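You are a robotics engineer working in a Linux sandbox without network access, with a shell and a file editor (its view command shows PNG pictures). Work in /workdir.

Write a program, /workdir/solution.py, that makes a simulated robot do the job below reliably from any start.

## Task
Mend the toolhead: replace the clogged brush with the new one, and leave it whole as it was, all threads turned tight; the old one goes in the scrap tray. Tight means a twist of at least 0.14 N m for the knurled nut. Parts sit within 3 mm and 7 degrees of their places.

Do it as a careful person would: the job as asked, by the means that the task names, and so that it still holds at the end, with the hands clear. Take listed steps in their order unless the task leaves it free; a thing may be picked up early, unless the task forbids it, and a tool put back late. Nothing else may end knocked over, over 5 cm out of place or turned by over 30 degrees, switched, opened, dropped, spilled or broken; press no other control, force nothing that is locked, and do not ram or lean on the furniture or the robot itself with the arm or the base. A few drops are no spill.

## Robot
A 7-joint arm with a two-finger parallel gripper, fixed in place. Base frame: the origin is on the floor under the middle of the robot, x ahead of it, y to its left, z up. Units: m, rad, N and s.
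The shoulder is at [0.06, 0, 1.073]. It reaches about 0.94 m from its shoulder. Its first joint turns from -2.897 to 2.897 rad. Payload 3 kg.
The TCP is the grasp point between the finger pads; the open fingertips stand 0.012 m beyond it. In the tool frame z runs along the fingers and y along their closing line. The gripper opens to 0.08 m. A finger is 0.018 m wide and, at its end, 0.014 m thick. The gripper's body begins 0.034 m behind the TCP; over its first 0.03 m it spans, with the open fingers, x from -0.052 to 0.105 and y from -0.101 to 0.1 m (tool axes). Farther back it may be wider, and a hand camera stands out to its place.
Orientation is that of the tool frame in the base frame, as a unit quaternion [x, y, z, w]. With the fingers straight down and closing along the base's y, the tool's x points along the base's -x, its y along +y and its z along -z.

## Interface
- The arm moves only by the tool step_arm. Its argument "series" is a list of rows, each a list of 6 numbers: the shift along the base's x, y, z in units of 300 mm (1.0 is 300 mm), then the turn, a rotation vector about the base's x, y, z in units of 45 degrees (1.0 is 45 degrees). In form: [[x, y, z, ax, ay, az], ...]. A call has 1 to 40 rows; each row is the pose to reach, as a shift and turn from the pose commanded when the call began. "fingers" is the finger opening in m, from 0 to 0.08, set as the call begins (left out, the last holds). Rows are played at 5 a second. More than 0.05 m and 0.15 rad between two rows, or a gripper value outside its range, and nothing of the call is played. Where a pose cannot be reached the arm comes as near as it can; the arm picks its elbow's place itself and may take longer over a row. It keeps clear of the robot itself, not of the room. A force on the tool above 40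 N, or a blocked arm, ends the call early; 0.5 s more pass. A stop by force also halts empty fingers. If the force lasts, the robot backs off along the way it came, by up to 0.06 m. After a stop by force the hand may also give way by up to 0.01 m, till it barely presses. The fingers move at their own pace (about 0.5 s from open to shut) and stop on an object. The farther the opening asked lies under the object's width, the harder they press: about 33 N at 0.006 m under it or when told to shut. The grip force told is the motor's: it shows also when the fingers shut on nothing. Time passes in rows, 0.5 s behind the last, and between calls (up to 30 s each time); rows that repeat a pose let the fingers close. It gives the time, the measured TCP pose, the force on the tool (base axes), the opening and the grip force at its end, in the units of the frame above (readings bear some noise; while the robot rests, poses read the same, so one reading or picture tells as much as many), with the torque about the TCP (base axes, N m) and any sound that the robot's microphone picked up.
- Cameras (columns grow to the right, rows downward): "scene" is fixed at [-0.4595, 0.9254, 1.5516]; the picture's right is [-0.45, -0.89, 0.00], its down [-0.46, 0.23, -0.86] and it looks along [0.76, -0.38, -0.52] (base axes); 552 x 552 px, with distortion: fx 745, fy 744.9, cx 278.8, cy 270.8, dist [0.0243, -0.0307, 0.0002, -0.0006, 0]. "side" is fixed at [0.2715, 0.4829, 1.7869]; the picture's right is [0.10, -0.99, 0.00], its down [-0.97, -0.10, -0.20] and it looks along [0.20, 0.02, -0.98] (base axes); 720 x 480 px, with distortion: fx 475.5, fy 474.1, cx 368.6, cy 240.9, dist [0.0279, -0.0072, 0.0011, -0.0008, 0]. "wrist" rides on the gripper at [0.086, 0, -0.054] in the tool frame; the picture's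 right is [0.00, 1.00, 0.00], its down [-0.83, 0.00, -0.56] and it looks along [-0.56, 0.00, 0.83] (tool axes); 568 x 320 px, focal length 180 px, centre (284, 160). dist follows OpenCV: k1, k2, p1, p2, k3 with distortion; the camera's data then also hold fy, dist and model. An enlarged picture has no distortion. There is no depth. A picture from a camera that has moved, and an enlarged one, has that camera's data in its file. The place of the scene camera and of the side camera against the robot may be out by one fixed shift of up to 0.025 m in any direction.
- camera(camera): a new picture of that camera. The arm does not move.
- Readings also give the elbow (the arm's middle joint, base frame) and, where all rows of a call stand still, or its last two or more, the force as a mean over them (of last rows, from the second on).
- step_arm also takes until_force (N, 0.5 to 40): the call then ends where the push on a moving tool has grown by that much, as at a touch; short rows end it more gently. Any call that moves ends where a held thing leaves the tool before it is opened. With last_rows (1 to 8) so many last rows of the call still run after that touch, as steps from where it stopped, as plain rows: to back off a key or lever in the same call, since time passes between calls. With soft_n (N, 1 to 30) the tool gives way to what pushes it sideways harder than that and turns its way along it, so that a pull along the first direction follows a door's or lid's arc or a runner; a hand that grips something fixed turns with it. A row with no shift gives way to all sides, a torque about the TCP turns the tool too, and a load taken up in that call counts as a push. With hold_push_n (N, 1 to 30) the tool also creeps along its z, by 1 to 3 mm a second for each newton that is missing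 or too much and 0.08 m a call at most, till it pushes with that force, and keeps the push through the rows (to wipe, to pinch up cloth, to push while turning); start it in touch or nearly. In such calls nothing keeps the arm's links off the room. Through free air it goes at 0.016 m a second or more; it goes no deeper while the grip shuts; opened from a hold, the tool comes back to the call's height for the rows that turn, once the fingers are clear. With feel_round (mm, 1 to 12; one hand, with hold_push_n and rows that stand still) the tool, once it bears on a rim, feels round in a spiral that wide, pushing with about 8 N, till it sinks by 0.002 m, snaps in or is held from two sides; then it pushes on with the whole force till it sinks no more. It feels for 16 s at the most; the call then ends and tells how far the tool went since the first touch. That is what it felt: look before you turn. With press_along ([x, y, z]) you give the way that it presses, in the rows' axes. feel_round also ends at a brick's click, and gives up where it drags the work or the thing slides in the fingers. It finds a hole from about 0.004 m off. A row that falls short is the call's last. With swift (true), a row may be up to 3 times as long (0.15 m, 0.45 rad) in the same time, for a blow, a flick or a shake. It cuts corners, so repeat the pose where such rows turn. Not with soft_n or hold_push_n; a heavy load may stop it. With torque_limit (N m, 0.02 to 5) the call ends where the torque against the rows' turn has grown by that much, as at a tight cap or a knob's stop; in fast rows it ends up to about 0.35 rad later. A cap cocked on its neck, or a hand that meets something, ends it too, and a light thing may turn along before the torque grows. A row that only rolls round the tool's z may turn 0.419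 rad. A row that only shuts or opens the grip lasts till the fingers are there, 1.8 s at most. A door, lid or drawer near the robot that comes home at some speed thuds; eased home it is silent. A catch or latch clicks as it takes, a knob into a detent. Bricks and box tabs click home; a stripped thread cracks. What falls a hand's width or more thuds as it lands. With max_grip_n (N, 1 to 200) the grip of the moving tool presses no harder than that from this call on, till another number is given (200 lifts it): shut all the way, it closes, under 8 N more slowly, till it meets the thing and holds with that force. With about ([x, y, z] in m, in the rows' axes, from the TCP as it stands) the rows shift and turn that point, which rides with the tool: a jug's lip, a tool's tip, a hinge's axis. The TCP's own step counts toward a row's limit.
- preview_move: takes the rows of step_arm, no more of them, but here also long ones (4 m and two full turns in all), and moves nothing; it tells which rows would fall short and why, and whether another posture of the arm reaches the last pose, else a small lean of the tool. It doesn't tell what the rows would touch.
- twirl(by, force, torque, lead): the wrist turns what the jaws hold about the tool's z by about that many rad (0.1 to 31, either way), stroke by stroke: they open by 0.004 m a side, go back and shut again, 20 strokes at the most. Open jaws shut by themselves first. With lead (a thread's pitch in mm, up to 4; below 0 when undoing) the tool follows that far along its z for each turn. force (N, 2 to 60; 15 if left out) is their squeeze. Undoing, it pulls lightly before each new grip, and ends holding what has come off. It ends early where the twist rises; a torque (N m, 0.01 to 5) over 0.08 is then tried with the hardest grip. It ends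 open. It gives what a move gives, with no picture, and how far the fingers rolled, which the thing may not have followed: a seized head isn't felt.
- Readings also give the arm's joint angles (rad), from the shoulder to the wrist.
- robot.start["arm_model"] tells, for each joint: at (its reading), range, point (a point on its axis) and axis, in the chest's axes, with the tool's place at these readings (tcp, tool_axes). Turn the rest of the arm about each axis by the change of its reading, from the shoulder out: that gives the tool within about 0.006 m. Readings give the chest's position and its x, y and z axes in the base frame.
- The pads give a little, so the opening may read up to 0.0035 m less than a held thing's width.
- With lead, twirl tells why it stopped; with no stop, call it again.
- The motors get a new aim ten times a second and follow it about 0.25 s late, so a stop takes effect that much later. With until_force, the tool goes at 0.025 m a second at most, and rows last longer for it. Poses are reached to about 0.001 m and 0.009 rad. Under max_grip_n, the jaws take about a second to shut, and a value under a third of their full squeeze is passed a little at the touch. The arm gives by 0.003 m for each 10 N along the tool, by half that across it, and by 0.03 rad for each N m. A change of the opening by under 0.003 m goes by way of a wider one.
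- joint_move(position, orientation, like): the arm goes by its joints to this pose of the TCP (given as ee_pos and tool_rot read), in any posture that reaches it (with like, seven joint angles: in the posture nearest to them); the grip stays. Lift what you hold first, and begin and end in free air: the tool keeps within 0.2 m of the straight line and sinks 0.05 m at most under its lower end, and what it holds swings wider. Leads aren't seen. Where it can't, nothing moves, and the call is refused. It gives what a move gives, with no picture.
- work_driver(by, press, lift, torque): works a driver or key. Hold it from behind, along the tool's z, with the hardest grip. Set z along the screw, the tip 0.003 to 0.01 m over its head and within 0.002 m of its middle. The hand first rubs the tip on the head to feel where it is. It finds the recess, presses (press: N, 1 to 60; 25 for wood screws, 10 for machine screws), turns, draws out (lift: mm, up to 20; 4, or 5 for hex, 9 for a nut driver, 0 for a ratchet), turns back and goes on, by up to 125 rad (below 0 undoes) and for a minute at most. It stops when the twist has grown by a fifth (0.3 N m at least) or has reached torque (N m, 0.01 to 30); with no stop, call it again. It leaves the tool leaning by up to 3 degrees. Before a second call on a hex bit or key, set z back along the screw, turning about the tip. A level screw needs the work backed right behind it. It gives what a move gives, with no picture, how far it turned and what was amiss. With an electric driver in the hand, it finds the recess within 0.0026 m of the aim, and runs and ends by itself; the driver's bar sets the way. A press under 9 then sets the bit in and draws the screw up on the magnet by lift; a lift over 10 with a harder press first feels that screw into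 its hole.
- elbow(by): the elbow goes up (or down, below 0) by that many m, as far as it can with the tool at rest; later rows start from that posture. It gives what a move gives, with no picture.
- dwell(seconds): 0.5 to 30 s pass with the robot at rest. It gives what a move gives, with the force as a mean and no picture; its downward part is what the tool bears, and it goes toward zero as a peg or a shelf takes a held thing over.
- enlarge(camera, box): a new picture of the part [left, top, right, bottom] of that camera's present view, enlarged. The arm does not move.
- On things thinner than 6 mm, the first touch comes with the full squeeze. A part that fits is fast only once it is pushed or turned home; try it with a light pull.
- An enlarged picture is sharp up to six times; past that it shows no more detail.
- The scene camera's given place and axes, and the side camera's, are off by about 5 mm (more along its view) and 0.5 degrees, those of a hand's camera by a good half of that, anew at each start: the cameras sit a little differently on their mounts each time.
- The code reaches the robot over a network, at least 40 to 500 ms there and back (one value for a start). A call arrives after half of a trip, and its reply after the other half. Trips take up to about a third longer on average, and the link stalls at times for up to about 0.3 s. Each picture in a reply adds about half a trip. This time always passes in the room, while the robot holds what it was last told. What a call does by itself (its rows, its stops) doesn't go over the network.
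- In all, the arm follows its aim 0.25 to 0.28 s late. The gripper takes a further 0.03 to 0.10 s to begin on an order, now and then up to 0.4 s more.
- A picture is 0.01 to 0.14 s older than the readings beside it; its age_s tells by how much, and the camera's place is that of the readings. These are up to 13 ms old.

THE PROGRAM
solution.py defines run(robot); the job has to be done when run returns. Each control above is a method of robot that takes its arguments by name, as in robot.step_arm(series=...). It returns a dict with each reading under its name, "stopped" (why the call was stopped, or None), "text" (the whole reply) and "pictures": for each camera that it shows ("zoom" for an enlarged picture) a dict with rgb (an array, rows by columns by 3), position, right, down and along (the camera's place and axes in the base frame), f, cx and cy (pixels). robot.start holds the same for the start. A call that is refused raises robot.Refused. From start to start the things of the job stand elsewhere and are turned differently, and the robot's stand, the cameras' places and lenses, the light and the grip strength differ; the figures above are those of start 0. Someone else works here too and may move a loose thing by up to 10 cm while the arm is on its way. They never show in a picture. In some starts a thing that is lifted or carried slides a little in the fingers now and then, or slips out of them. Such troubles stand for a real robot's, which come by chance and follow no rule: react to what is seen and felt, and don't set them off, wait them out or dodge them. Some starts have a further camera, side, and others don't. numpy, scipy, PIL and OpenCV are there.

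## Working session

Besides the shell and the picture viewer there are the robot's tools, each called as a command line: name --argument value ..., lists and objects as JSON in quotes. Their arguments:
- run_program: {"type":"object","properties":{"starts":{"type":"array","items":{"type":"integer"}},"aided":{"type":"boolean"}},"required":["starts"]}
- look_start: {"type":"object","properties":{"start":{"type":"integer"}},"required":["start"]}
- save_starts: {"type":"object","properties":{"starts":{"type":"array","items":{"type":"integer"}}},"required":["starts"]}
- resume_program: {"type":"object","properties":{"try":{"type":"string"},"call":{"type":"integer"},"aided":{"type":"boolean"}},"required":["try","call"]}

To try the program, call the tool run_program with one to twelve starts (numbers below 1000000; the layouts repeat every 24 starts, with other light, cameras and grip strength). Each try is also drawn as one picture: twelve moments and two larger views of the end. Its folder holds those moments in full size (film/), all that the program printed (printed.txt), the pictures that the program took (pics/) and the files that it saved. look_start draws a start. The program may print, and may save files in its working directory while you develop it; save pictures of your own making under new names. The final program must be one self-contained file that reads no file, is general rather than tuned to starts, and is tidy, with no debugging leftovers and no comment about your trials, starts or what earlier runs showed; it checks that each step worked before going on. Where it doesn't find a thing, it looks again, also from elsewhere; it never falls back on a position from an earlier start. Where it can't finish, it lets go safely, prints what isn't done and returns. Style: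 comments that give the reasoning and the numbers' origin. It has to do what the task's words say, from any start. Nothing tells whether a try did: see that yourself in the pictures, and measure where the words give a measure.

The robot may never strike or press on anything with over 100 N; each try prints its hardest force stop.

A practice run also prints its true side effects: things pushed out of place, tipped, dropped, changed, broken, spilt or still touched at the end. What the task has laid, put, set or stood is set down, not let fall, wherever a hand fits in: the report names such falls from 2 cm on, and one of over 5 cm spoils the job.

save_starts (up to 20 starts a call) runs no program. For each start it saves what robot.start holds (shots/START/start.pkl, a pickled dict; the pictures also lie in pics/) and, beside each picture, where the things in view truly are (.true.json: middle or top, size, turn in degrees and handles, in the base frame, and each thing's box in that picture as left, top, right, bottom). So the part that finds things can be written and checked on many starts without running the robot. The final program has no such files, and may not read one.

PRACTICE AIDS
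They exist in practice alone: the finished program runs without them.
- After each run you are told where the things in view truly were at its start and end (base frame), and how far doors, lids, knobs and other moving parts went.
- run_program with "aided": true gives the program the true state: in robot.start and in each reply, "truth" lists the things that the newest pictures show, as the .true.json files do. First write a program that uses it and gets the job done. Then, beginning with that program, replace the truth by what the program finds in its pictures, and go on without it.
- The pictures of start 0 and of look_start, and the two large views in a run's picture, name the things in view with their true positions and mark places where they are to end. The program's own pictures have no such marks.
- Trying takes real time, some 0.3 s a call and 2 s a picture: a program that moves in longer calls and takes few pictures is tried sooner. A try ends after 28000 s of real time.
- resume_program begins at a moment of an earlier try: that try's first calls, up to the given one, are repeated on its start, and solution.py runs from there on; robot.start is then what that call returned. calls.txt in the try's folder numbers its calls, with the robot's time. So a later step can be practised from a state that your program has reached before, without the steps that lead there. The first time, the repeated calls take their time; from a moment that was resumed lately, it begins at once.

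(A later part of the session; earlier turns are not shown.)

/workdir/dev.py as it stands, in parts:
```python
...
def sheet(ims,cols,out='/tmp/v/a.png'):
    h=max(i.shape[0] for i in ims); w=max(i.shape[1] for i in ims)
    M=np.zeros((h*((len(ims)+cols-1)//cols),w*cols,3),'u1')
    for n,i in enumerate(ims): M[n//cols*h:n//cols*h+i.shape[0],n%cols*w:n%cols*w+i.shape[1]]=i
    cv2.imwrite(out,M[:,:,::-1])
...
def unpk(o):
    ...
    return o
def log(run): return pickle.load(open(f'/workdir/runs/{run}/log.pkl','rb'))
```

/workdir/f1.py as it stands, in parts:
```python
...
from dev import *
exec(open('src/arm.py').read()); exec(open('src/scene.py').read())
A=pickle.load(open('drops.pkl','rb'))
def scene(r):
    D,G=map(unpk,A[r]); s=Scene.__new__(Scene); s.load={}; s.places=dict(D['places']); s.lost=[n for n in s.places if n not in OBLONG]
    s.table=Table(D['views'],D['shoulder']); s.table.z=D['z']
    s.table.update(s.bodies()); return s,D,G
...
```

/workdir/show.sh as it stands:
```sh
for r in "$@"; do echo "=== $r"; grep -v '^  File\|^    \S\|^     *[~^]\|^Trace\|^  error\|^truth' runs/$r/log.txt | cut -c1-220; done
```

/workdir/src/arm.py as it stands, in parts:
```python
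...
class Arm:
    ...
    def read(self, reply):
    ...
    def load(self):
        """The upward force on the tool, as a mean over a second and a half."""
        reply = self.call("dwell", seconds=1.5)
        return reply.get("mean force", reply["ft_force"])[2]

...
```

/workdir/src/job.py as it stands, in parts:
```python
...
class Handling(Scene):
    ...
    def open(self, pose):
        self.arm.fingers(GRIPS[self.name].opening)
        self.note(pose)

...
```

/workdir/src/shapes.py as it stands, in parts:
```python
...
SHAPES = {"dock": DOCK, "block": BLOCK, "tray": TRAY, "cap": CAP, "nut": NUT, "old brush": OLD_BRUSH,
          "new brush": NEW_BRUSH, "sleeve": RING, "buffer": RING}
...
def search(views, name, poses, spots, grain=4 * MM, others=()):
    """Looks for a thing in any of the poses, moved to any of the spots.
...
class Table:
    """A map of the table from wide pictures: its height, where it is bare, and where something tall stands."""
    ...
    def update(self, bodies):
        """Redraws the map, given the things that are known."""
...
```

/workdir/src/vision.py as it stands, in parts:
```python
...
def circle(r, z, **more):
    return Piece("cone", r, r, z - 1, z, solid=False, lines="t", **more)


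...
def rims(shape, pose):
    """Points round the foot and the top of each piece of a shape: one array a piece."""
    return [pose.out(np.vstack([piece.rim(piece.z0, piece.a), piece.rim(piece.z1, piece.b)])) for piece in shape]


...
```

run_program --starts '[24,27,28,29,30,31,32,33,34,35,49,50]' --aided true

```text
start 24: the program ran to its end; ended at 793 s after 398 calls; force stops 0; side effects: none; picture: runs/028_start24/film.png
truly, at the start (base frame, m): new brush middle [0.364, 0.485, 0.806], turned -29.0 degrees; knurled nut middle [0.474, 0.474, 0.834], turned -45.0 degrees; storage cap middle [0.474, 0.474, 0.849], turned -45.0 degrees; clogged brush middle [0.474, 0.474, 0.832], turned -45.0 degrees; scrap tray top [0.754, 0.394, 0.744], turned -15.0 degrees; brush block middle [0.333, 0.502, 0.766], turned -29.0 degrees; toolhead body middle [0.474, 0.474, 0.783], turned -45.0 degrees
truly, at the end (base frame, m): new brush middle [0.474, 0.474, 0.832], turned -60.0 degrees; knurled nut middle [0.473, 0.474, 0.834], turned -90.0 degrees; storage cap middle [0.473, 0.474, 0.849], turned 0.0 degrees; clogged brush middle [0.75, 0.394, 0.752], turned 109.0 degrees; scrap tray top [0.755, 0.393, 0.744], turned -15.0 degrees; scrap tray middle [0.755, 0.393, 0.755], turned -15.0 degrees; toolhead body middle [0.473, 0.474, 0.783], turned -45.0 degrees; leaflet middle [0.563, 0.721, 0.873], turned -54.0 degrees; brush block middle [0.333, 0.502, 0.766], turned -29.0 degrees
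END | The toolhead is mended, and the old brush is in the tray.

start 27: the program ran to its end; ended at 962 s after 461 calls; force stops 0; side effects: none; picture: runs/028_start27/film.png
truly, at the start (base frame, m): new brush middle [0.47, 0.591, 0.806], turned -57.0 degrees; knurled nut middle [0.474, 0.474, 0.834], turned -45.0 degrees; storage cap middle [0.474, 0.474, 0.849], turned -45.0 degrees; clogged brush middle [0.474, 0.474, 0.832], turned -45.0 degrees; scrap tray top [0.544, 0.29, 0.744], turned -23.0 degrees; toolhead body middle [0.474, 0.474, 0.783], turned -45.0 degrees; scrap tray middle [0.544, 0.29, 0.755], turned -23.0 degrees; brush block middle [0.451, 0.62, 0.766], turned -57.0 degrees
truly, at the end (base frame, m): new brush middle [0.476, 0.474, 0.832], turned -50.0 degrees; knurled nut middle [0.474, 0.474, 0.834], turned 160.0 degrees; storage cap middle [0.474, 0.474, 0.849], turned -111.0 degrees; clogged brush middle [0.541, 0.294, 0.752], turned 46.0 degrees; scrap tray top [0.544, 0.292, 0.744], turned -23.0 degrees; scrap tray middle [0.544, 0.292, 0.755], turned -23.0 degrees; toolhead body middle [0.474, 0.474, 0.783], turned -45.0 degrees; brush block middle [0.452, 0.621, 0.766], turned -57.0 degrees
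END | Trouble: the cap met something on its way down | Trouble: the cap met something on its way down | Trouble: a part slipped from the fingers | The toolhead is mended, and the old brush is in the tray.

start 28: the program ran to its end; ended at 362 s after 115 calls; force stops 0; side effects: pen guard on the floor; picture: runs/028_start28/film.png
truly, at the start (base frame, m): new brush middle [0.453, 0.61, 0.806], turned -50.0 degrees; knurled nut middle [0.58, 0.58, 0.834], turned -45.0 degrees; storage cap middle [0.58, 0.58, 0.849], turned -45.0 degrees; clogged brush middle [0.58, 0.58, 0.832], turned -45.0 degrees; scrap tray top [0.776, 0.434, 0.744], turned -17.0 degrees
truly, at the end (base frame, m): new brush middle [0.453, 0.61, 0.806], turned -50.0 degrees; knurled nut middle [0.58, 0.58, 0.834], turned -45.0 degrees; storage cap middle [0.529, 0.08, 0.022], turned -50.0 degrees; clogged brush middle [0.58, 0.58, 0.832], turned -45.0 degrees; scrap tray top [0.776, 0.434, 0.744], turned -17.0 degrees
END | Trouble: a part slipped from the fingers | Stopping: the cap is nowhere to be seen | Not done: the old brush is not in the tray; the new brush is not fitted; the buffer is not

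start 29: the program ran to its end; ended at 1025 s after 441 calls; force stops 0; side effects: none; picture: runs/028_start29/film.png
truly, at the start (base frame, m): new brush middle [0.434, 0.784, 0.806], turned -40.0 degrees; knurled nut middle [0.509, 0.58, 0.834], turned -45.0 degrees; storage cap middle [0.509, 0.58, 0.849], turned -45.0 degrees; clogged brush middle [0.509, 0.58, 0.832], turned -45.0 degrees; scrap tray top [0.703, 0.353, 0.744], turned -22.0 degrees; toolhead body middle [0.509, 0.58, 0.783], turned -45.0 degrees
truly, at the end (base frame, m): new brush middle [0.508, 0.58, 0.832], turned -64.0 degrees; knurled nut middle [0.509, 0.58, 0.834], turned -88.0 degrees; storage cap middle [0.509, 0.58, 0.849], turned 6.0 degrees; clogged brush middle [0.699, 0.35, 0.752], turned 103.0 degrees; scrap tray top [0.704, 0.353, 0.744], turned -22.0 degrees; scrap tray middle [0.704, 0.353, 0.755], turned -22.0 degrees; toolhead body middle [0.509, 0.58, 0.783], turned -45.0 degrees; leaflet middle [0.726, 0.662, 0.873], turned -46.0 degrees
END | Trouble: a part slipped from the fingers | The toolhead is mended, and the old brush is in the tray.

start 30: the program ran to its end; ended at 795 s after 417 calls; force stops 0; side effects: none; picture: runs/028_start30/film.png
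truly, at the start (base frame, m): new brush middle [0.396, 0.672, 0.806], turned -34.0 degrees; knurled nut middle [0.544, 0.615, 0.834], turned -45.0 degrees; storage cap middle [0.544, 0.615, 0.849], turned -45.0 degrees; clogged brush middle [0.544, 0.615, 0.832], turned -45.0 degrees; scrap tray top [0.62, 0.39, 0.744], turned -57.0 degrees; scrap tray middle [0.62, 0.39, 0.755], turned -57.0 degrees; toolhead body middle [0.544, 0.615, 0.783], turned -45.0 degrees
truly, at the end (base frame, m): new brush middle [0.545, 0.614, 0.832], turned -25.0 degrees; knurled nut middle [0.545, 0.615, 0.834], turned -66.0 degrees; storage cap middle [0.545, 0.615, 0.849], turned 146.0 degrees; clogged brush middle [0.619, 0.393, 0.752], turned 31.0 degrees; scrap tray top [0.62, 0.389, 0.744], turned -57.0 degrees; scrap tray middle [0.62, 0.389, 0.755], turned -57.0 degrees; toolhead body middle [0.545, 0.615, 0.783], turned -44.0 degrees; brush block middle [0.367, 0.692, 0.766], turned -34.0 degrees
END | The toolhead is mended, and the old brush is in the tray.

start 31: the program ran to its end; ended at 1868 s after 1151 calls; force stops 0; side effects: pen body was pushed out of place; picture: runs/028_start31/film.png
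truly, at the start (base frame, m): new brush middle [0.579, 0.628, 0.806], turned -23.0 degrees; knurled nut middle [0.58, 0.509, 0.834], turned -45.0 degrees; storage cap middle [0.58, 0.509, 0.849], turned -45.0 degrees; clogged brush middle [0.58, 0.509, 0.832], turned -45.0 degrees; scrap tray top [0.743, 0.33, 0.744], turned -34.0 degrees; toolhead body middle [0.58, 0.509, 0.783], turned -45.0 degrees
truly, at the end (base frame, m): new brush middle [0.336, 0.647, 0.824], turned -93.0 degrees; brass sleeve middle [0.335, 0.646, 0.838], turned -113.0 degrees; knurled nut middle [0.337, 0.647, 0.826], turned -78.0 degrees; storage cap middle [0.337, 0.647, 0.841], turned -73.0 degrees; clogged brush middle [0.741, 0.333, 0.752], turned 57.0 degrees; scrap tray top [0.744, 0.33, 0.744], turned -34.0 degrees; toolhead body middle [0.337, 0.647, 0.775], turned -62.0 degrees; brush block middle [0.547, 0.642, 0.766], turned -23.0 degrees; leaflet middle [0.757, 0.709, 0.873], turned -45.0 degrees
END | Trouble: the cap does not go down | Trouble: the cap does not go down | Trouble: the cap does not go down | Trouble: the cap does not go down | Trouble: the cap does not go down | Trouble: the cap does not go down | Trouble: the cap does not go down | Trouble: the cap does not go down | Trouble: the cap does not go down | Trouble: the cap does not go down | Trouble: the cap does not go down | Trouble: the cap does not go down | Trouble: the cap does not go down | Trouble: the cap does not go down | Trouble: the cap does not go down | Stopping: too many tries | Not done: the cap is not fitted

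start 32: the program ran to its end; ended at 833 s after 383 calls; force stops 0; side effects: none; picture: runs/028_start32/film.png
truly, at the start (base frame, m): new brush middle [0.447, 0.751, 0.806], turned -40.0 degrees; knurled nut middle [0.474, 0.474, 0.834], turned -45.0 degrees; storage cap middle [0.474, 0.474, 0.849], turned -45.0 degrees; clogged brush middle [0.474, 0.474, 0.832], turned -45.0 degrees; scrap tray top [0.634, 0.337, 0.744], turned -64.0 degrees; scrap tray middle [0.634, 0.337, 0.755], turned -64.0 degrees
truly, at the end (base frame, m): new brush middle [0.474, 0.473, 0.832], turned -54.0 degrees; knurled nut middle [0.474, 0.474, 0.834], turned -41.0 degrees; storage cap middle [0.474, 0.474, 0.849], turned -54.0 degrees; clogged brush middle [0.63, 0.342, 0.752], turned 27.0 degrees; scrap tray top [0.634, 0.336, 0.744], turned -64.0 degrees; scrap tray middle [0.634, 0.336, 0.755], turned -64.0 degrees; toolhead body middle [0.474, 0.474, 0.783], turned -44.0 degrees; leaflet middle [0.762, 0.624, 0.873], turned -49.0 degrees
END | The toolhead is mended, and the old brush is in the tray.

start 33: the program ran to its end; ended at 934 s after 441 calls; force stops 0; side effects: none; picture: runs/028_start33/film.png
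truly, at the start (base frame, m): new brush middle [0.365, 0.582, 0.806], turned -49.0 degrees; knurled nut middle [0.509, 0.438, 0.834], turned -45.0 degrees; storage cap middle [0.509, 0.438, 0.849], turned -45.0 degrees; clogged brush middle [0.509, 0.438, 0.832], turned -45.0 degrees; scrap tray top [0.738, 0.173, 0.744], turned -10.0 degrees
truly, at the end (base frame, m): new brush middle [0.51, 0.438, 0.832], turned -47.0 degrees; knurled nut middle [0.509, 0.439, 0.834], turned -70.0 degrees; storage cap middle [0.509, 0.439, 0.849], turned -36.0 degrees; clogged brush middle [0.735, 0.173, 0.752], turned 61.0 degrees; scrap tray top [0.738, 0.173, 0.744], turned -10.0 degrees; scrap tray middle [0.738, 0.173, 0.755], turned -10.0 degrees; toolhead body middle [0.509, 0.439, 0.783], turned -45.0 degrees; leaflet middle [0.768, 0.51, 0.873], turned -45.0 degrees
END | Trouble: the new brush is not where it was put | The toolhead is mended, and the old brush is in the tray.

start 34: the program ran to its end; ended at 1380 s after 359 calls; force stops 0; side effects: pen guard on the floor; picture: runs/028_start34/film.png
truly, at the start (base frame, m): new brush middle [0.326, 0.521, 0.806], turned -84.0 degrees; knurled nut middle [0.438, 0.438, 0.834], turned -45.0 degrees; storage cap middle [0.438, 0.438, 0.849], turned -45.0 degrees; clogged brush middle [0.438, 0.438, 0.832], turned -45.0 degrees; scrap tray top [0.672, 0.322, 0.744], turned -70.0 degrees; brush block middle [0.322, 0.555, 0.766], turned -84.0 degrees
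truly, at the end (base frame, m): new brush middle [0.326, 0.521, 0.806], turned -84.0 degrees; brass sleeve middle [0.439, 0.438, 0.846], turned -46.0 degrees; knurled nut middle [0.439, 0.438, 0.834], turned -46.0 degrees; storage cap middle [0.351, -0.099, 0.022], turned 155.0 degrees; clogged brush middle [0.439, 0.438, 0.832], turned -46.0 degrees; scrap tray top [0.672, 0.322, 0.744], turned -70.0 degrees; toolhead body middle [0.439, 0.438, 0.783], turned -46.0 degrees; brush block middle [0.322, 0.555, 0.766], turned -84.0 degrees; leaflet middle [0.58, 0.745, 0.873], turned -40.0 degrees; scrap tray middle [0.672, 0.322, 0.755], turned -70.0 degrees
END | Trouble: a part slipped from the fingers | Trouble: a pose is out of reach | Trouble: a pose is out of reach | Trouble: a pose is out of reach | Trouble: a pose is out of reach | Trouble: a pose is out of reach | Trouble: a pose is out of reach | Trouble: a pose is out of reach | Trouble: a pose is out of reach | Trouble: a pose is out of reach | Trouble: a pose is out of reach | Trouble: a pose is out of reach | Trouble: a pose is out of reach | Trouble: a pose is out of reach | Trouble: a pose is out of reach | Stopping: too many tries | Not done: the old brush is not in the tray; the new brush is not fitted; the buffer is not

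start 35: the program ran to its end; ended at 883 s after 408 calls; force stops 0; side effects: none; picture: runs/028_start35/film.png
truly, at the start (base frame, m): new brush middle [0.449, 0.602, 0.806], turned -64.0 degrees; knurled nut middle [0.544, 0.544, 0.834], turned -45.0 degrees; storage cap middle [0.544, 0.544, 0.849], turned -45.0 degrees; clogged brush middle [0.544, 0.544, 0.832], turned -45.0 degrees; scrap tray top [0.793, 0.338, 0.744], turned -32.0 degrees; toolhead body middle [0.544, 0.544, 0.783], turned -45.0 degrees
truly, at the end (base frame, m): new brush middle [0.545, 0.545, 0.832], turned -63.0 degrees; knurled nut middle [0.545, 0.544, 0.834], turned -61.0 degrees; storage cap middle [0.545, 0.544, 0.849], turned -55.0 degrees; clogged brush middle [0.788, 0.338, 0.752], turned 73.0 degrees; scrap tray top [0.794, 0.338, 0.744], turned -32.0 degrees; scrap tray middle [0.794, 0.338, 0.755], turned -32.0 degrees; toolhead body middle [0.545, 0.544, 0.783], turned -45.0 degrees
END | Trouble: the new brush is not where it was put | The toolhead is mended, and the old brush is in the tray.

start 49: the program ran to its end; ended at 782 s after 381 calls; force stops 0; side effects: none; picture: runs/028_start49/film.png
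truly, at the start (base frame, m): new brush middle [0.297, 0.768, 0.806], turned -56.0 degrees; knurled nut middle [0.474, 0.615, 0.834], turned -45.0 degrees; storage cap middle [0.474, 0.615, 0.849], turned -45.0 degrees; clogged brush middle [0.474, 0.615, 0.832], turned -45.0 degrees; scrap tray top [0.695, 0.425, 0.744], turned -37.0 degrees
truly, at the end (base frame, m): new brush middle [0.473, 0.615, 0.832], turned -53.0 degrees; knurled nut middle [0.474, 0.615, 0.834], turned -46.0 degrees; storage cap middle [0.474, 0.615, 0.849], turned -75.0 degrees; clogged brush middle [0.693, 0.425, 0.752], turned 80.0 degrees; scrap tray top [0.696, 0.427, 0.744], turned -37.0 degrees; scrap tray middle [0.696, 0.427, 0.755], turned -37.0 degrees; toolhead body middle [0.474, 0.615, 0.783], turned -45.0 degrees
END | The toolhead is mended, and the old brush is in the tray.

start 50: the program ran to its end; ended at 895 s after 403 calls; force stops 0; side effects: none; picture: runs/028_start50/film.png
truly, at the start (base frame, m): new brush middle [0.406, 0.696, 0.806], turned -13.0 degrees; knurled nut middle [0.438, 0.509, 0.834], turned -45.0 degrees; storage cap middle [0.438, 0.509, 0.849], turned -45.0 degrees; clogged brush middle [0.438, 0.509, 0.832], turned -45.0 degrees; scrap tray top [0.559, 0.382, 0.744], turned -18.0 degrees; scrap tray middle [0.559, 0.382, 0.755], turned -18.0 degrees
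truly, at the end (base frame, m): new brush middle [0.439, 0.508, 0.832], turned -31.0 degrees; knurled nut middle [0.439, 0.509, 0.834], turned 10.0 degrees; storage cap middle [0.439, 0.509, 0.849], turned -55.0 degrees; clogged brush middle [0.561, 0.382, 0.752], turned -107.0 degrees; scrap tray top [0.559, 0.382, 0.744], turned -18.0 degrees; scrap tray middle [0.559, 0.382, 0.755], turned -18.0 degrees; toolhead body middle [0.439, 0.509, 0.783], turned -45.0 degrees; brush block middle [0.372, 0.705, 0.766], turned -13.0 degrees
END | The toolhead is mended, and the old brush is in the tray.
```

```bash
cd /workdir; for s in 28 34; do bash show.sh 028_start$s | head -24; done; bash show.sh 028_start29 | grep -B12 -A22 "slipped"
```

```text
=== 028_start28
key 28 []
== look_round call 0 t 0 real 0 cpu 0 
== cap_off call 20 t 52 real 116 cpu 22 
     best cost 1.6 [0.5792 0.5804 0.879  3.895  0.    ]
  #22 at [0.5792 0.5804 0.879 ] yaw 223 (rel 175) tilt 17 slack 0.081
  #23 measure cap ok sup 0.78  d=[-0.3 -0.3  0. ] err [-1.1  0.1 -0.6] tilt 0/0
  #29 shut ['cap'] w 0.0439 [-0.0245 -0.      0.0811]
   #30 step_arm p=[0.5793, 0.581, 0.8839] w=0.0439/36.0 F=[-0.2, 0.0, -0.4]  {'heard': 'pop'}
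   #31 dwell p=[0.5794, 0.5809, 0.8839] w=0.0439/36.1 F=[0.01, 0.11, -0.56]  
== park cap call 37 t 82 real 168 cpu 25 
  #39 at [0.7343 0.2499 0.8247] yaw 205 (rel 185) tilt 17 slack 0.136
  #40 held cap sup 0.61 dfoot=[-0.2  0.1 -0.3] swing 0.003 side -0.003 err [-0.6  0.7  0. ] tilt 1/1
   #43 step_arm p=[0.7336, 0.2507, 0.9513] w=0.0000/27.8 F=[0.0, 0.6, -0.1] stopped in row 3: the held thing left the tool {'heard': 'thud, thud'}
Trouble: a part slipped from the fingers
   #44 dwell p=[0.7336, 0.2507, 0.9513] w=0.0000/27.7 F=[0.09, -0.1, -0.05]  
== find cap call 45 t 99 real 196 cpu 27 lost ['cap']
  #47 glance moved=False {'cap': 'err [205.2 171.  899.2] tilt 0/90'}
  #50 glance moved=False {'cap': 'err [205.2 171.  899.2] tilt 0/90'}
  #50 on_posts cap []
  #50 on_floor cap r=0.200 []
  #53 glance moved=False {'cap': 'err [205.2 171.  899.2] tilt 0/90'}
  #55 glance moved=False {'cap': 'err [205.2 171.  899.2] tilt 0/90'}
  #55 on_posts cap []
=== 028_start34
key 34 []
== look_round call 0 t 0 real 0 cpu 1 
== cap_off call 20 t 57 real 149 cpu 25 
  #22 at [0.4388 0.4388 0.8794] yaw 224 (rel 175) tilt 0 slack 0.223
  #23 measure cap ok sup 0.61  d=[ 0.5  0.5 -0. ] err [ 1.2  1.3 -0.2] tilt 0/0
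  #33 shut ['cap'] w 0.0439 [-0.      0.      0.0849]
   #34 step_arm p=[0.439, 0.4394, 0.885] w=0.0439/29.8 F=[-0.6, -0.1, 0.3]  {'heard': 'pop'}
   #35 dwell p=[0.439, 0.4394, 0.885] w=0.0439/29.6 F=[0.13, -0.04, -0.44]  
== park cap call 40 t 92 real 192 cpu 27 
   #41 step_arm p=[0.626, 0.1534, 1.0095] w=0.0001/23.6 F=[0.0, -0.5, 0.5] stopped in row 19: the held thing left the tool {'heard': 'thud, thud'}
Trouble: a part slipped from the fingers
   #42 dwell p=[0.6258, 0.154, 1.0095] w=0.0001/23.6 F=[-0.18, 0.15, -0.15]  
== find cap call 43 t 102 real 200 cpu 27 lost ['cap']
  #45 glance moved=False {'cap': 'err [274.7 253.  957. ] tilt 0/90'}
  #48 glance moved=False {'cap': 'err [274.7 253.  957. ] tilt 0/90'}
  #48 on_posts cap []
  #48 on_floor cap r=0.200 []
  #51 glance moved=False {'cap': 'err [274.7 253.  957. ] tilt 0/90'}
  #54 glance moved=False {'cap': 'err [274.7 253.  957. ] tilt 0/90'}
  #54 on_posts cap []
  #54 on_floor cap r=0.420 [([0.631, 0.564, 0.762], 'err [279.8 663.  740.4] tilt 90/90'), ([0.461, 0.434, 0.765], 'err [109.8 533.  743.4] tilt 90/90'), ([0.486, 0.414, 0.765], 'err [134.8 513.  743.4] tilt 90/90')]
  #59 on_floor cap r=0.012 []
  #64 on_floor cap r=0.012 [([0.457, 0.432, 0.765], 'err [105.8 531.  743.4] tilt 90/90')]
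== park nut call 115 t 320 real 596 cpu 31 
  #118 at [0.5298 0.44   0.7868] yaw 188 (rel 145) tilt 0 slack 0.154
  #119 held nut sup 0.93 dfoot=[-0.2 -0.  -1.2] swing 0.010 side -0.001 err [0.7 0.5 0.9] tilt 1/0
  #123 held nut sup 0.95 dfoot=[ 0.2 -0.1 -0.1] swing -0.002 side -0.001 err [1.1 0.9 1.4] tilt 0/0
   #125 step_arm p=[0.5295, 0.4395, 0.7869] w=0.0314/29.0 F=[0.0, 0.2, -0.9] stopped in row 1: TOUCH 
   #126 step_arm p=[0.5297, 0.4396, 0.7868] w=0.0315/29.3 F=[0.4, -0.9, 0.5] stopped in row 1: TOUCH 
  #126 lowered nut off [ 0.2 -0.3  1.2]
  #129 measure nut ok sup 0.83  d=[ 0.5 -0.4  0. ] err [ 0.6 -0.4  0.3] tilt 0/0
== take buffer call 129 t 348 real 643 cpu 34 
  #133 at [0.5094 0.5797 0.8403] yaw 207 (rel 155) tilt 50 slack 0.167
  #134 measure buffer ok sup 0.93 [0.76 0.51] d=[ 0.3 -0.8 -0. ] err [-0.3 -0.1  0.2] tilt 0/0
  #147 shut ['buffer', 'sleeve'] w 0.0203 [-0.0088  0.      0.0077]
Trouble: a part slipped from the fingers
   #150 dwell p=[0.5096, 0.5801, 0.8803] w=0.0057/29.3 F=[0.12, -0.03, 0.78]  
== find sleeve call 154 t 390 real 686 cpu 35 lost ['buffer', 'sleeve']
  #158 on_posts sleeve [([0.509, 0.58, 0.844], 'err [ 1.4  0.7 -1.8] tilt 0/0')]
  #162 locate sleeve ok sup 0.90 [0.68] d=[ -1.8  -0.6 -41.5] err [ 0.1  0.6 -1. ] tilt 0/0
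== find buffer call 162 t 415 real 710 cpu 38 lost ['buffer']
  #167 on_posts buffer [([0.509, 0.58, 0.834], 'err [ 1.4 -0.3  0.2] tilt 0/0'), ([0.508, 0.58, 0.833], 'err [ 0.  -0.3 -1. ] tilt 0/0')]
  #171 locate buffer ok sup 0.99 [0.87] d=[ -1.4  -0.  -40.7] err [ 0.5  0.1 -0.2] tilt 1/0
== take buffer call 171 t 442 real 735 cpu 40 
  #175 at [0.5085 0.5801 0.84  ] yaw 207 (rel 155) tilt 50 slack 0.167
  #176 measure buffer ok sup 0.94 [0.53 0.51] d=[-1.1 -0.7  0. ] err [-0.7 -0.5 -0.2] tilt 1/0
  #186 shut ['buffer', 'sleeve'] w 0.0203 [-0.0086  0.      0.0081]
== rings_on call 191 t 483 real 779 cpu 41 
  #193 at [0.4342 0.7831 0.8141] yaw 209 (rel 145) tilt 50 slack 0.024
  #194 measure new brush ok sup 0.94  d=[-0.5  0.1  0. ] err [ 0.4 -0.4 -0.2] tilt 0/0
  #195 held buffer sup 0.98 dfoot=[ 0.  -0.  -0.2] swing -0.001 side -0.000 err [-1.  -0.2  0.2] tilt 0/1
  #198 held buffer sup 0.95 dfoot=[0.5 0.  0.2] swing -0.005 side -0.001 err [-0.5 -0.6 -0.6] tilt 0/0
   #211 step_arm p=[0.4335, 0.7836, 0.8138] w=0.0202/29.4 F=[0.0, -0.1, 0.4] stopped in row 1: TOUCH 
   #212 step_arm p=[0.4335, 0.7835, 0.8138] w=0.0202/29.1 F=[0.6, -0.1, 0.5] stopped in row 1: TOUCH 
  #212 lowered buffer off [0.  0.4 0.1]
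  #218 measure buffer ok sup 0.71 [0.83 0.83] d=[0.9 0.4 0. ] err [-0.7 -1.   0.2] tilt 0/0
== take old brush call 218 t 532 real 844 cpu 44 
  #222 at [0.5094 0.5797 0.8603] yaw 87 (rel 35) tilt -45 slack 0.160
```

```bash
cd /workdir && bash show.sh 028_start27 | sed -n '/== take cap/,$p' | head -80; bash show.sh 028_start31 | sed -n '/== tighten/,$p' | head -60
```

```text
== take cap call 380 t 836 real 1268 cpu 71 
     best cost 2.2 [0.1395 0.6616 0.7608 2.5945 0.8   ]
  #383 at [0.1395 0.6616 0.7608] yaw 149 (rel 66) tilt 46 slack 0.041
  #384 measure cap ok sup 0.59  d=[ 0.1 -0.3  0. ] err [-0.6  0.  -1.2] tilt 90/90
  #399 shut ['cap'] w 0.0420 [0.0558 0.     0.0573]
== cap_on call 407 t 884 real 1311 cpu 72 
  #410 at [0.4736 0.4738 0.8744] yaw 144 (rel 95) tilt -44 slack 0.142
  #411 measure dock NO sup 0.00  d=[-6. -6.  0.] err [-6.5 -6.2  0.4] tilt 0/0
  #412 held cap sup 0.72 dfoot=[-6.6 -0.1  7.7] swing -0.003 side -0.000 err [-0.3  0.4 -0.2] tilt 0/1
   #431 step_arm p=[0.4826, 0.4676, 0.8765] w=0.0420/34.5 F=[-0.6, -0.5, 2.1] stopped in row 1: TOUCH 
   #432 step_arm p=[0.4829, 0.4674, 0.8756] w=0.0420/34.5 F=[0.9, -1.1, -1.5] stopped in row 1: TOUCH {'heard': 'snap'}
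  #432 lowered cap off [ 1.1 -0.4  0.4]
  #438 measure cap ok sup 0.65  d=[-0.3 -0.3 -0. ] err [-0.7 -0.5 -0.2] tilt 0/0
  #441 at [0.4733 0.4735 0.8794] yaw 94 (rel 45) tilt 0 slack 0.174
  #442 measure cap ok sup 0.71  d=[-0.  -0.1 -0. ] err [-0.7 -0.6 -0.2] tilt 0/0
  #448 shut ['cap'] w 0.0436 [ 0.0005 -0.      0.0851]
   #449 step_arm p=[0.4737, 0.4736, 0.8795] w=0.0436/34.3 F=[-0.2, -0.8, 1.2] stopped in row 5: TOUCH 
   #451 dwell p=[0.4731, 0.4727, 0.8835] w=0.0436/34.9 F=[-1.66, 0.23, -3.19]  
  #455 measure cap ok sup 0.72  d=[ 0.6 -0.8 -0. ] err [ 0.1 -0.9 -0.2] tilt 0/0
== last_look call 455 t 952 real 1398 cpu 76 
  #458 measure tray ok sup 0.74  d=[0.4 2.8 0. ] err [-0.3  1.1 -0.4] tilt 0/0
  #459 measure old brush ok sup 0.86  d=[-2.4 -1.4  0. ] err [-2.7 -1.   1.8] tilt 96/96
== end call 459 t 956 real 1405 cpu 78 
The toolhead is mended, and the old brush is in the tray.
real 1407.2768957614899
== tighten call 333 t 674 real 1098 cpu 53 
  #335 at [0.5797 0.5093 0.8621] yaw 90 (rel 46) tilt 0 slack 0.075
  #336 measure nut ok sup 0.92  d=[-0.  0.  0.] err [-0.2 -0.3 -0.4] tilt 0/0
   #342 twirl p=[0.5792, 0.5088, 0.8596] w=0.0489/0.1 F=[-0.17, 0.14, 0.07]  {'fingers rolled': 7.505, 'strokes': 4}
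   #344 twirl p=[0.581, 0.5084, 0.8607] w=0.0490/0.1 F=[-0.23, 0.0, -0.19]  {'fingers rolled': 7.505, 'strokes': 4}
   #346 twirl p=[0.58, 0.5093, 0.8598] w=0.0495/0.0 F=[0.01, 0.3, 0.07] the twist at the wrist rose to the torque asked for {'fingers rolled': 6.685, 'strokes': 5}
  #353 locate nut ok sup 0.93  d=[ 0.6 -0.1 -4.9] err [-0.5 -0.4 -0.3] tilt 0/0
== take cap call 353 t 806 real 1286 cpu 55 
  #356 at [0.3362 0.6454 0.8241] yaw -8 (rel -75) tilt 0 slack 0.100
  #357 measure cap ok sup 0.70  d=[-0.6 -0.4  0. ] err [-0.4  0.1 -0.5] tilt 0/0
  #369 shut ['cap'] w 0.0433 [-0.0001 -0.      0.0851]
== cap_on call 377 t 848 real 1327 cpu 58 
  #379 at [0.5798 0.5093 0.8782] yaw -11 (rel -55) tilt 0 slack 0.075
  #380 measure dock ok sup 1.00  d=[ 0.1 -0.4  0. ] err [-0.2 -0.1 -0.9] tilt 0/0
  #381 held cap sup 0.35 dfoot=[ 17.4   0.1 -11.1] swing -0.282 side -0.001 err [-3.3  0.9 29.8] tilt 16/1
   #397 step_arm p=[0.5798, 0.5093, 0.9023] w=0.0429/25.1 F=[-0.3, 0.7, 1.4] stopped in row 1: TOUCH 
   #398 step_arm p=[0.5798, 0.5092, 0.9024] w=0.0429/25.2 F=[0.0, 0.1, 0.3] stopped in row 1: TOUCH 
  #400 held cap sup 0.38 dfoot=[ 16.7  -0.2 -10.6] swing -0.278 side 0.000 err [-2.3  1.1 29.4] tilt 16/1
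   #403 step_arm p=[0.5822, 0.5083, 0.9024] w=0.0429/24.8 F=[-0.7, 0.6, 1.3] stopped in row 1: TOUCH 
   #404 step_arm p=[0.5825, 0.5086, 0.9014] w=0.0429/25.1 F=[-0.4, 1.9, -1.0] stopped in row 1: TOUCH {'heard': 'snap'}
  #406 held cap sup 0.27 dfoot=[ 16.7  -0.3 -10.6] swing -0.270 side 0.001 err [-2.4  0.9 29.2] tilt 15/1
   #410 step_arm p=[0.5801, 0.5104, 0.9013] w=0.0429/24.9 F=[0.3, -0.4, 1.3] stopped in row 1: TOUCH 
   #411 step_arm p=[0.5803, 0.5105, 0.9014] w=0.0429/24.6 F=[-0.4, -0.7, 1.2] stopped in row 1: TOUCH 
  #413 held cap sup 0.34 dfoot=[ 13.6   0.1 -10.5] swing -0.266 side -0.001 err [-0.9 -0.1 30.1] tilt 15/1
   #416 step_arm p=[0.5788, 0.5092, 0.9011] w=0.0429/24.7 F=[0.1, 1.8, -1.1] stopped in row 1: TOUCH 
   #417 step_arm p=[0.579, 0.5095, 0.9011] w=0.0429/25.0 F=[-0.2, 0.1, -0.1] stopped in row 1: TOUCH 
  #419 held cap sup 0.35 dfoot=[ 13.4   0.  -10.2] swing -0.263 side -0.001 err [-0.7 -0.1 29.8] tilt 15/0
   #423 step_arm p=[0.5796, 0.5079, 0.9011] w=0.0429/25.0 F=[0.1, 2.3, -1.2] stopped in row 1: TOUCH 
   #424 step_arm p=[0.5795, 0.5077, 0.9011] w=0.0429/24.8 F=[0.4, 3.1, -0.8] stopped in row 1: TOUCH 
  #426 held cap sup 0.34 dfoot=[ 16.2   0.3 -10.5] swing -0.266 side -0.002 err [-3.5 -0.  30.5] tilt 15/1
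Trouble: the cap does not go down
== cap_on call 430 t 920 real 1469 cpu 63 
  #432 at [0.5799 0.5088 0.8782] yaw -51 (rel -95) tilt 0 slack 0.076
  #433 measure dock ok sup 0.84  d=[-0.3  0.   0. ] err [  -2.5   -0.1 -106.9] tilt 0/1
  #434 held cap sup 0.32 dfoot=[14.3 -0.5 -8.4] swing -0.193 side 0.001 err [-5.1  2.3 28.8] tilt 11/1
   #448 step_arm p=[0.5793, 0.5089, 0.9214] w=0.0428/24.0 F=[-0.1, 0.1, -1.7] stopped in row 1: TOUCH 
   #449 step_arm p=[0.5794, 0.509, 0.9214] w=0.0428/24.7 F=[-0.2, -0.7, -2.3] stopped in row 1: TOUCH 
  #451 held cap sup 0.34 dfoot=[14.8  0.2 -9.2] swing -0.196 side -0.004 err [-4.7  2.1 29.5] tilt 11/2
   #455 step_arm p=[0.58, 0.5075, 0.9212] w=0.0428/24.5 F=[1.0, -0.1, -1.9] stopped in row 1: TOUCH 
   #456 step_arm p=[0.58, 0.5076, 0.9212] w=0.0428/25.1 F=[-0.2, -0.4, -2.2] stopped in row 1: TOUCH 
  #458 held cap sup 0.35 dfoot=[14.5 -0.1 -8.9] swing -0.198 side -0.003 err [-4.1  2.7 28.9] tilt 11/1
   #461 step_arm p=[0.5805, 0.5098, 0.9211] w=0.0427/24.5 F=[0.9, 0.2, -1.9] stopped in row 1: TOUCH 
   #462 step_arm p=[0.5806, 0.51, 0.9211] w=0.0427/24.1 F=[-0.1, -0.2, -2.3] stopped in row 1: TOUCH 
  #464 held cap sup 0.34 dfoot=[15.1  0.1 -9.7] swing -0.203 side -0.000 err [-4.5  3.1 30.5] tilt 12/1
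   #466 step_arm p=[0.5792, 0.5106, 0.921] w=0.0427/24.7 F=[0.7, 0.1, -1.2] stopped in row 1: TOUCH 
   #467 step_arm p=[0.5789, 0.5099, 0.921] w=0.0427/24.2 F=[-0.4, 0.2, -2.3] stopped in row 1: TOUCH 
  #469 held cap sup 0.35 dfoot=[14.9  0.  -9.5] swing -0.202 side -0.000 err [-4.4  3.2 30.3] tilt 12/1
   #472 step_arm p=[0.5776, 0.5071, 0.9207] w=0.0427/25.0 F=[-0.5, -0.8, -2.7] stopped in row 1: TOUCH 
   #473 step_arm p=[0.5778, 0.5073, 0.9207] w=0.0427/25.0 F=[-0.1, -0.8, -1.2] stopped in row 1: TOUCH 
  #475 held cap sup 0.35 dfoot=[12.1 -0.4 -8.6] swing -0.196 side 0.004 err [-3.1  1.2 28.7] tilt 11/1
Trouble: the cap does not go down
== cap_on call 478 t 982 real 1613 cpu 68 
  #481 at [0.5796 0.509  0.8782] yaw 29 (rel -15) tilt 0 slack 0.075
  #482 measure dock ok sup 0.95  d=[ 0.7 -0.1 -0. ] err [   0.2   -3.2 -107.9] tilt 0/1
  #483 held cap sup 0.38 dfoot=[ 15.6   0.  -10.2] swing -0.274 side 0.002 err [-1.4 -2.3 29.9] tilt 15/1
   #495 step_arm p=[0.5806, 0.5087, 0.9211] w=0.0426/24.3 F=[-0.2, 0.8, -2.5] stopped in row 1: TOUCH 
   #496 step_arm p=[0.5805, 0.5089, 0.9211] w=0.0426/24.7 F=[-0.1, -0.3, -2.0] stopped in row 1: TOUCH 
  #498 held cap sup 0.43 dfoot=[12.1 -0.8 -9.1] swing -0.151 side 0.005 err [-3.8 -3.1 30.6] tilt 9/1
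   #502 step_arm p=[0.5815, 0.5109, 0.9203] w=0.0427/24.0 F=[0.0, 0.1, -2.0] stopped in row 1: TOUCH 
   #503 step_arm p=[0.582, 0.5114, 0.9204] w=0.0423/24.7 F=[0.7, 0.3, -1.7] stopped in row 1: TOUCH 
```

```bash
cd /workdir && bash show.sh 028_start27 | sed -n '1,/== find cap/p' | cut -c1-200; cat > /tmp/m1.py <<'E'
import sys,re,glob; sys.path.insert(0,'/workdir')
from dev import *
exec(open('src/arm.py').read()); exec(open('src/scene.py').read())
ims=[]; keep={}
for d in sorted(glob.glob('runs/028_*')):
    e=[x for x in pickle.load(open(d+'/log.pkl','rb')) if x[0]=='table'][0]; keep[d[5:]]=e
    views,z,sh,places=unpk(e[2]); t=Table(views,sh); t.z=z; t.update([(SHAPES[n],p) for n,p in places.items()])
    im=np.zeros(t.bare.shape+(3,),'u1'); im[t.top]=(60,60,60); im[t.bare]=(40,120,120); im[t.to_tall<0]+=np.array((90,0,0),'u1')
    k=2.2; im=cv2.resize(im,None,fx=k,fy=k,interpolation=cv2.INTER_NEAREST)
    px=lambda p: tuple(((np.asarray(p)[:2]-t.corner)/t.CELL*k).astype(int)[::-1].tolist())
    for n,p in places.items():
        for pts in rims(SHAPES[n],p): cv2.polylines(im,[cv2.convexHull(np.array([px(q) for q in pts],'i4'))],True,(255,255,255))
    step=''
    for l in open(d+'/log.txt'):
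        if l.startswith('=='): step=l.split(' call')[0][3:]
        m=re.search(r' at \[(.*?)\]',l)
        if m and step.startswith('park'): cv2.circle(im,px(np.array(m[1].split(),float)),9 if 'cap' in step else 7,(255,255,0) if 'cap' in step else (80,80,255),2)
    cv2.circle(im,px(sh),8,(255,0,255),-1)
    im=im[int(215*k):int(470*k),int(190*k):int(460*k)][::-1,::-1].copy(); cv2.putText(im,d[9:],(5,20),0,.6,(255,255,255)); ims.append(im)
pickle.dump(keep,open('tables.pkl','wb'))
sheet(ims,4)
E
python /tmp/m1.py
```

```text
=== 028_start27
key 27 []
== look_round call 0 t 0 real 0 cpu 1 
== cap_off call 20 t 53 real 125 cpu 23 
  #23 at [0.4734 0.474  0.8794] yaw 224 (rel 175) tilt 0 slack 0.174
  #24 measure cap ok sup 0.63  d=[ 0.3  0.9 -0. ] err [-0.4  0.9 -0.2] tilt 0/0
  #32 shut ['cap'] w 0.0433 [0.0007 0.     0.0856]
   #33 step_arm p=[0.4747, 0.4742, 0.8863] w=0.0433/35.3 F=[-0.4, 0.8, 0.1]  {'heard': 'pop'}
   #34 dwell p=[0.4746, 0.4742, 0.8862] w=0.0433/35.5 F=[-0.09, 0.07, -0.5]  
== park cap call 40 t 87 real 172 cpu 25 
  #43 at [0.2397 0.5999 0.826 ] yaw 208 (rel 135) tilt -0 slack 0.175
  #44 held cap sup 0.32 dfoot=[-10.7   0.4  12.1] swing -0.004 side -0.001 err [-10.5  -4.8  17.6] tilt 0/2
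   #50 step_arm p=[0.24, 0.6, 0.8561] w=0.0426/34.3 F=[0.3, 0.4, 0.9] stopped in row 3: TOUCH 
   #51 step_arm p=[0.2398, 0.6, 0.856] w=0.0426/35.1 F=[-0.3, -0.1, 1.5] stopped in row 1: TOUCH 
Trouble: the cap met something on its way down
== park cap call 57 t 119 real 216 cpu 27 
  #59 at [0.2399 0.5998 0.826 ] yaw 248 (rel 175) tilt -0 slack 0.174
  #60 held cap sup 0.22 dfoot=[-10.4  -0.6  10.4] swing 0.005 side 0.003 err [-4.8 -7.8 20.1] tilt 0/1
   #64 step_arm p=[0.2399, 0.6004, 0.8562] w=0.0426/35.0 F=[0.0, 0.1, 0.5] stopped in row 3: TOUCH 
   #65 step_arm p=[0.24, 0.6005, 0.8563] w=0.0426/35.3 F=[-0.2, -0.7, 1.4] stopped in row 1: TOUCH 
Trouble: the cap met something on its way down
== park cap call 71 t 147 real 254 cpu 30 
  #74 at [0.2397 0.6002 0.826 ] yaw 168 (rel 95) tilt -0 slack 0.175
  #75 held cap sup 0.30 dfoot=[ 6.2 -0.5 11.1] swing -0.133 side 0.006 err [ 0.5  0.4 17.8] tilt 8/1
   #78 step_arm p=[0.2398, 0.6008, 0.9009] w=0.0000/27.3 F=[-0.1, 0.4, 0.2] stopped in row 3: the held thing left the tool 
Trouble: a part slipped from the fingers
   #79 dwell p=[0.2397, 0.6007, 0.9007] w=0.0000/27.3 F=[0.03, 0.23, -0.02]  
== find cap call 82 t 169 real 282 cpu 32 lost ['cap']
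```

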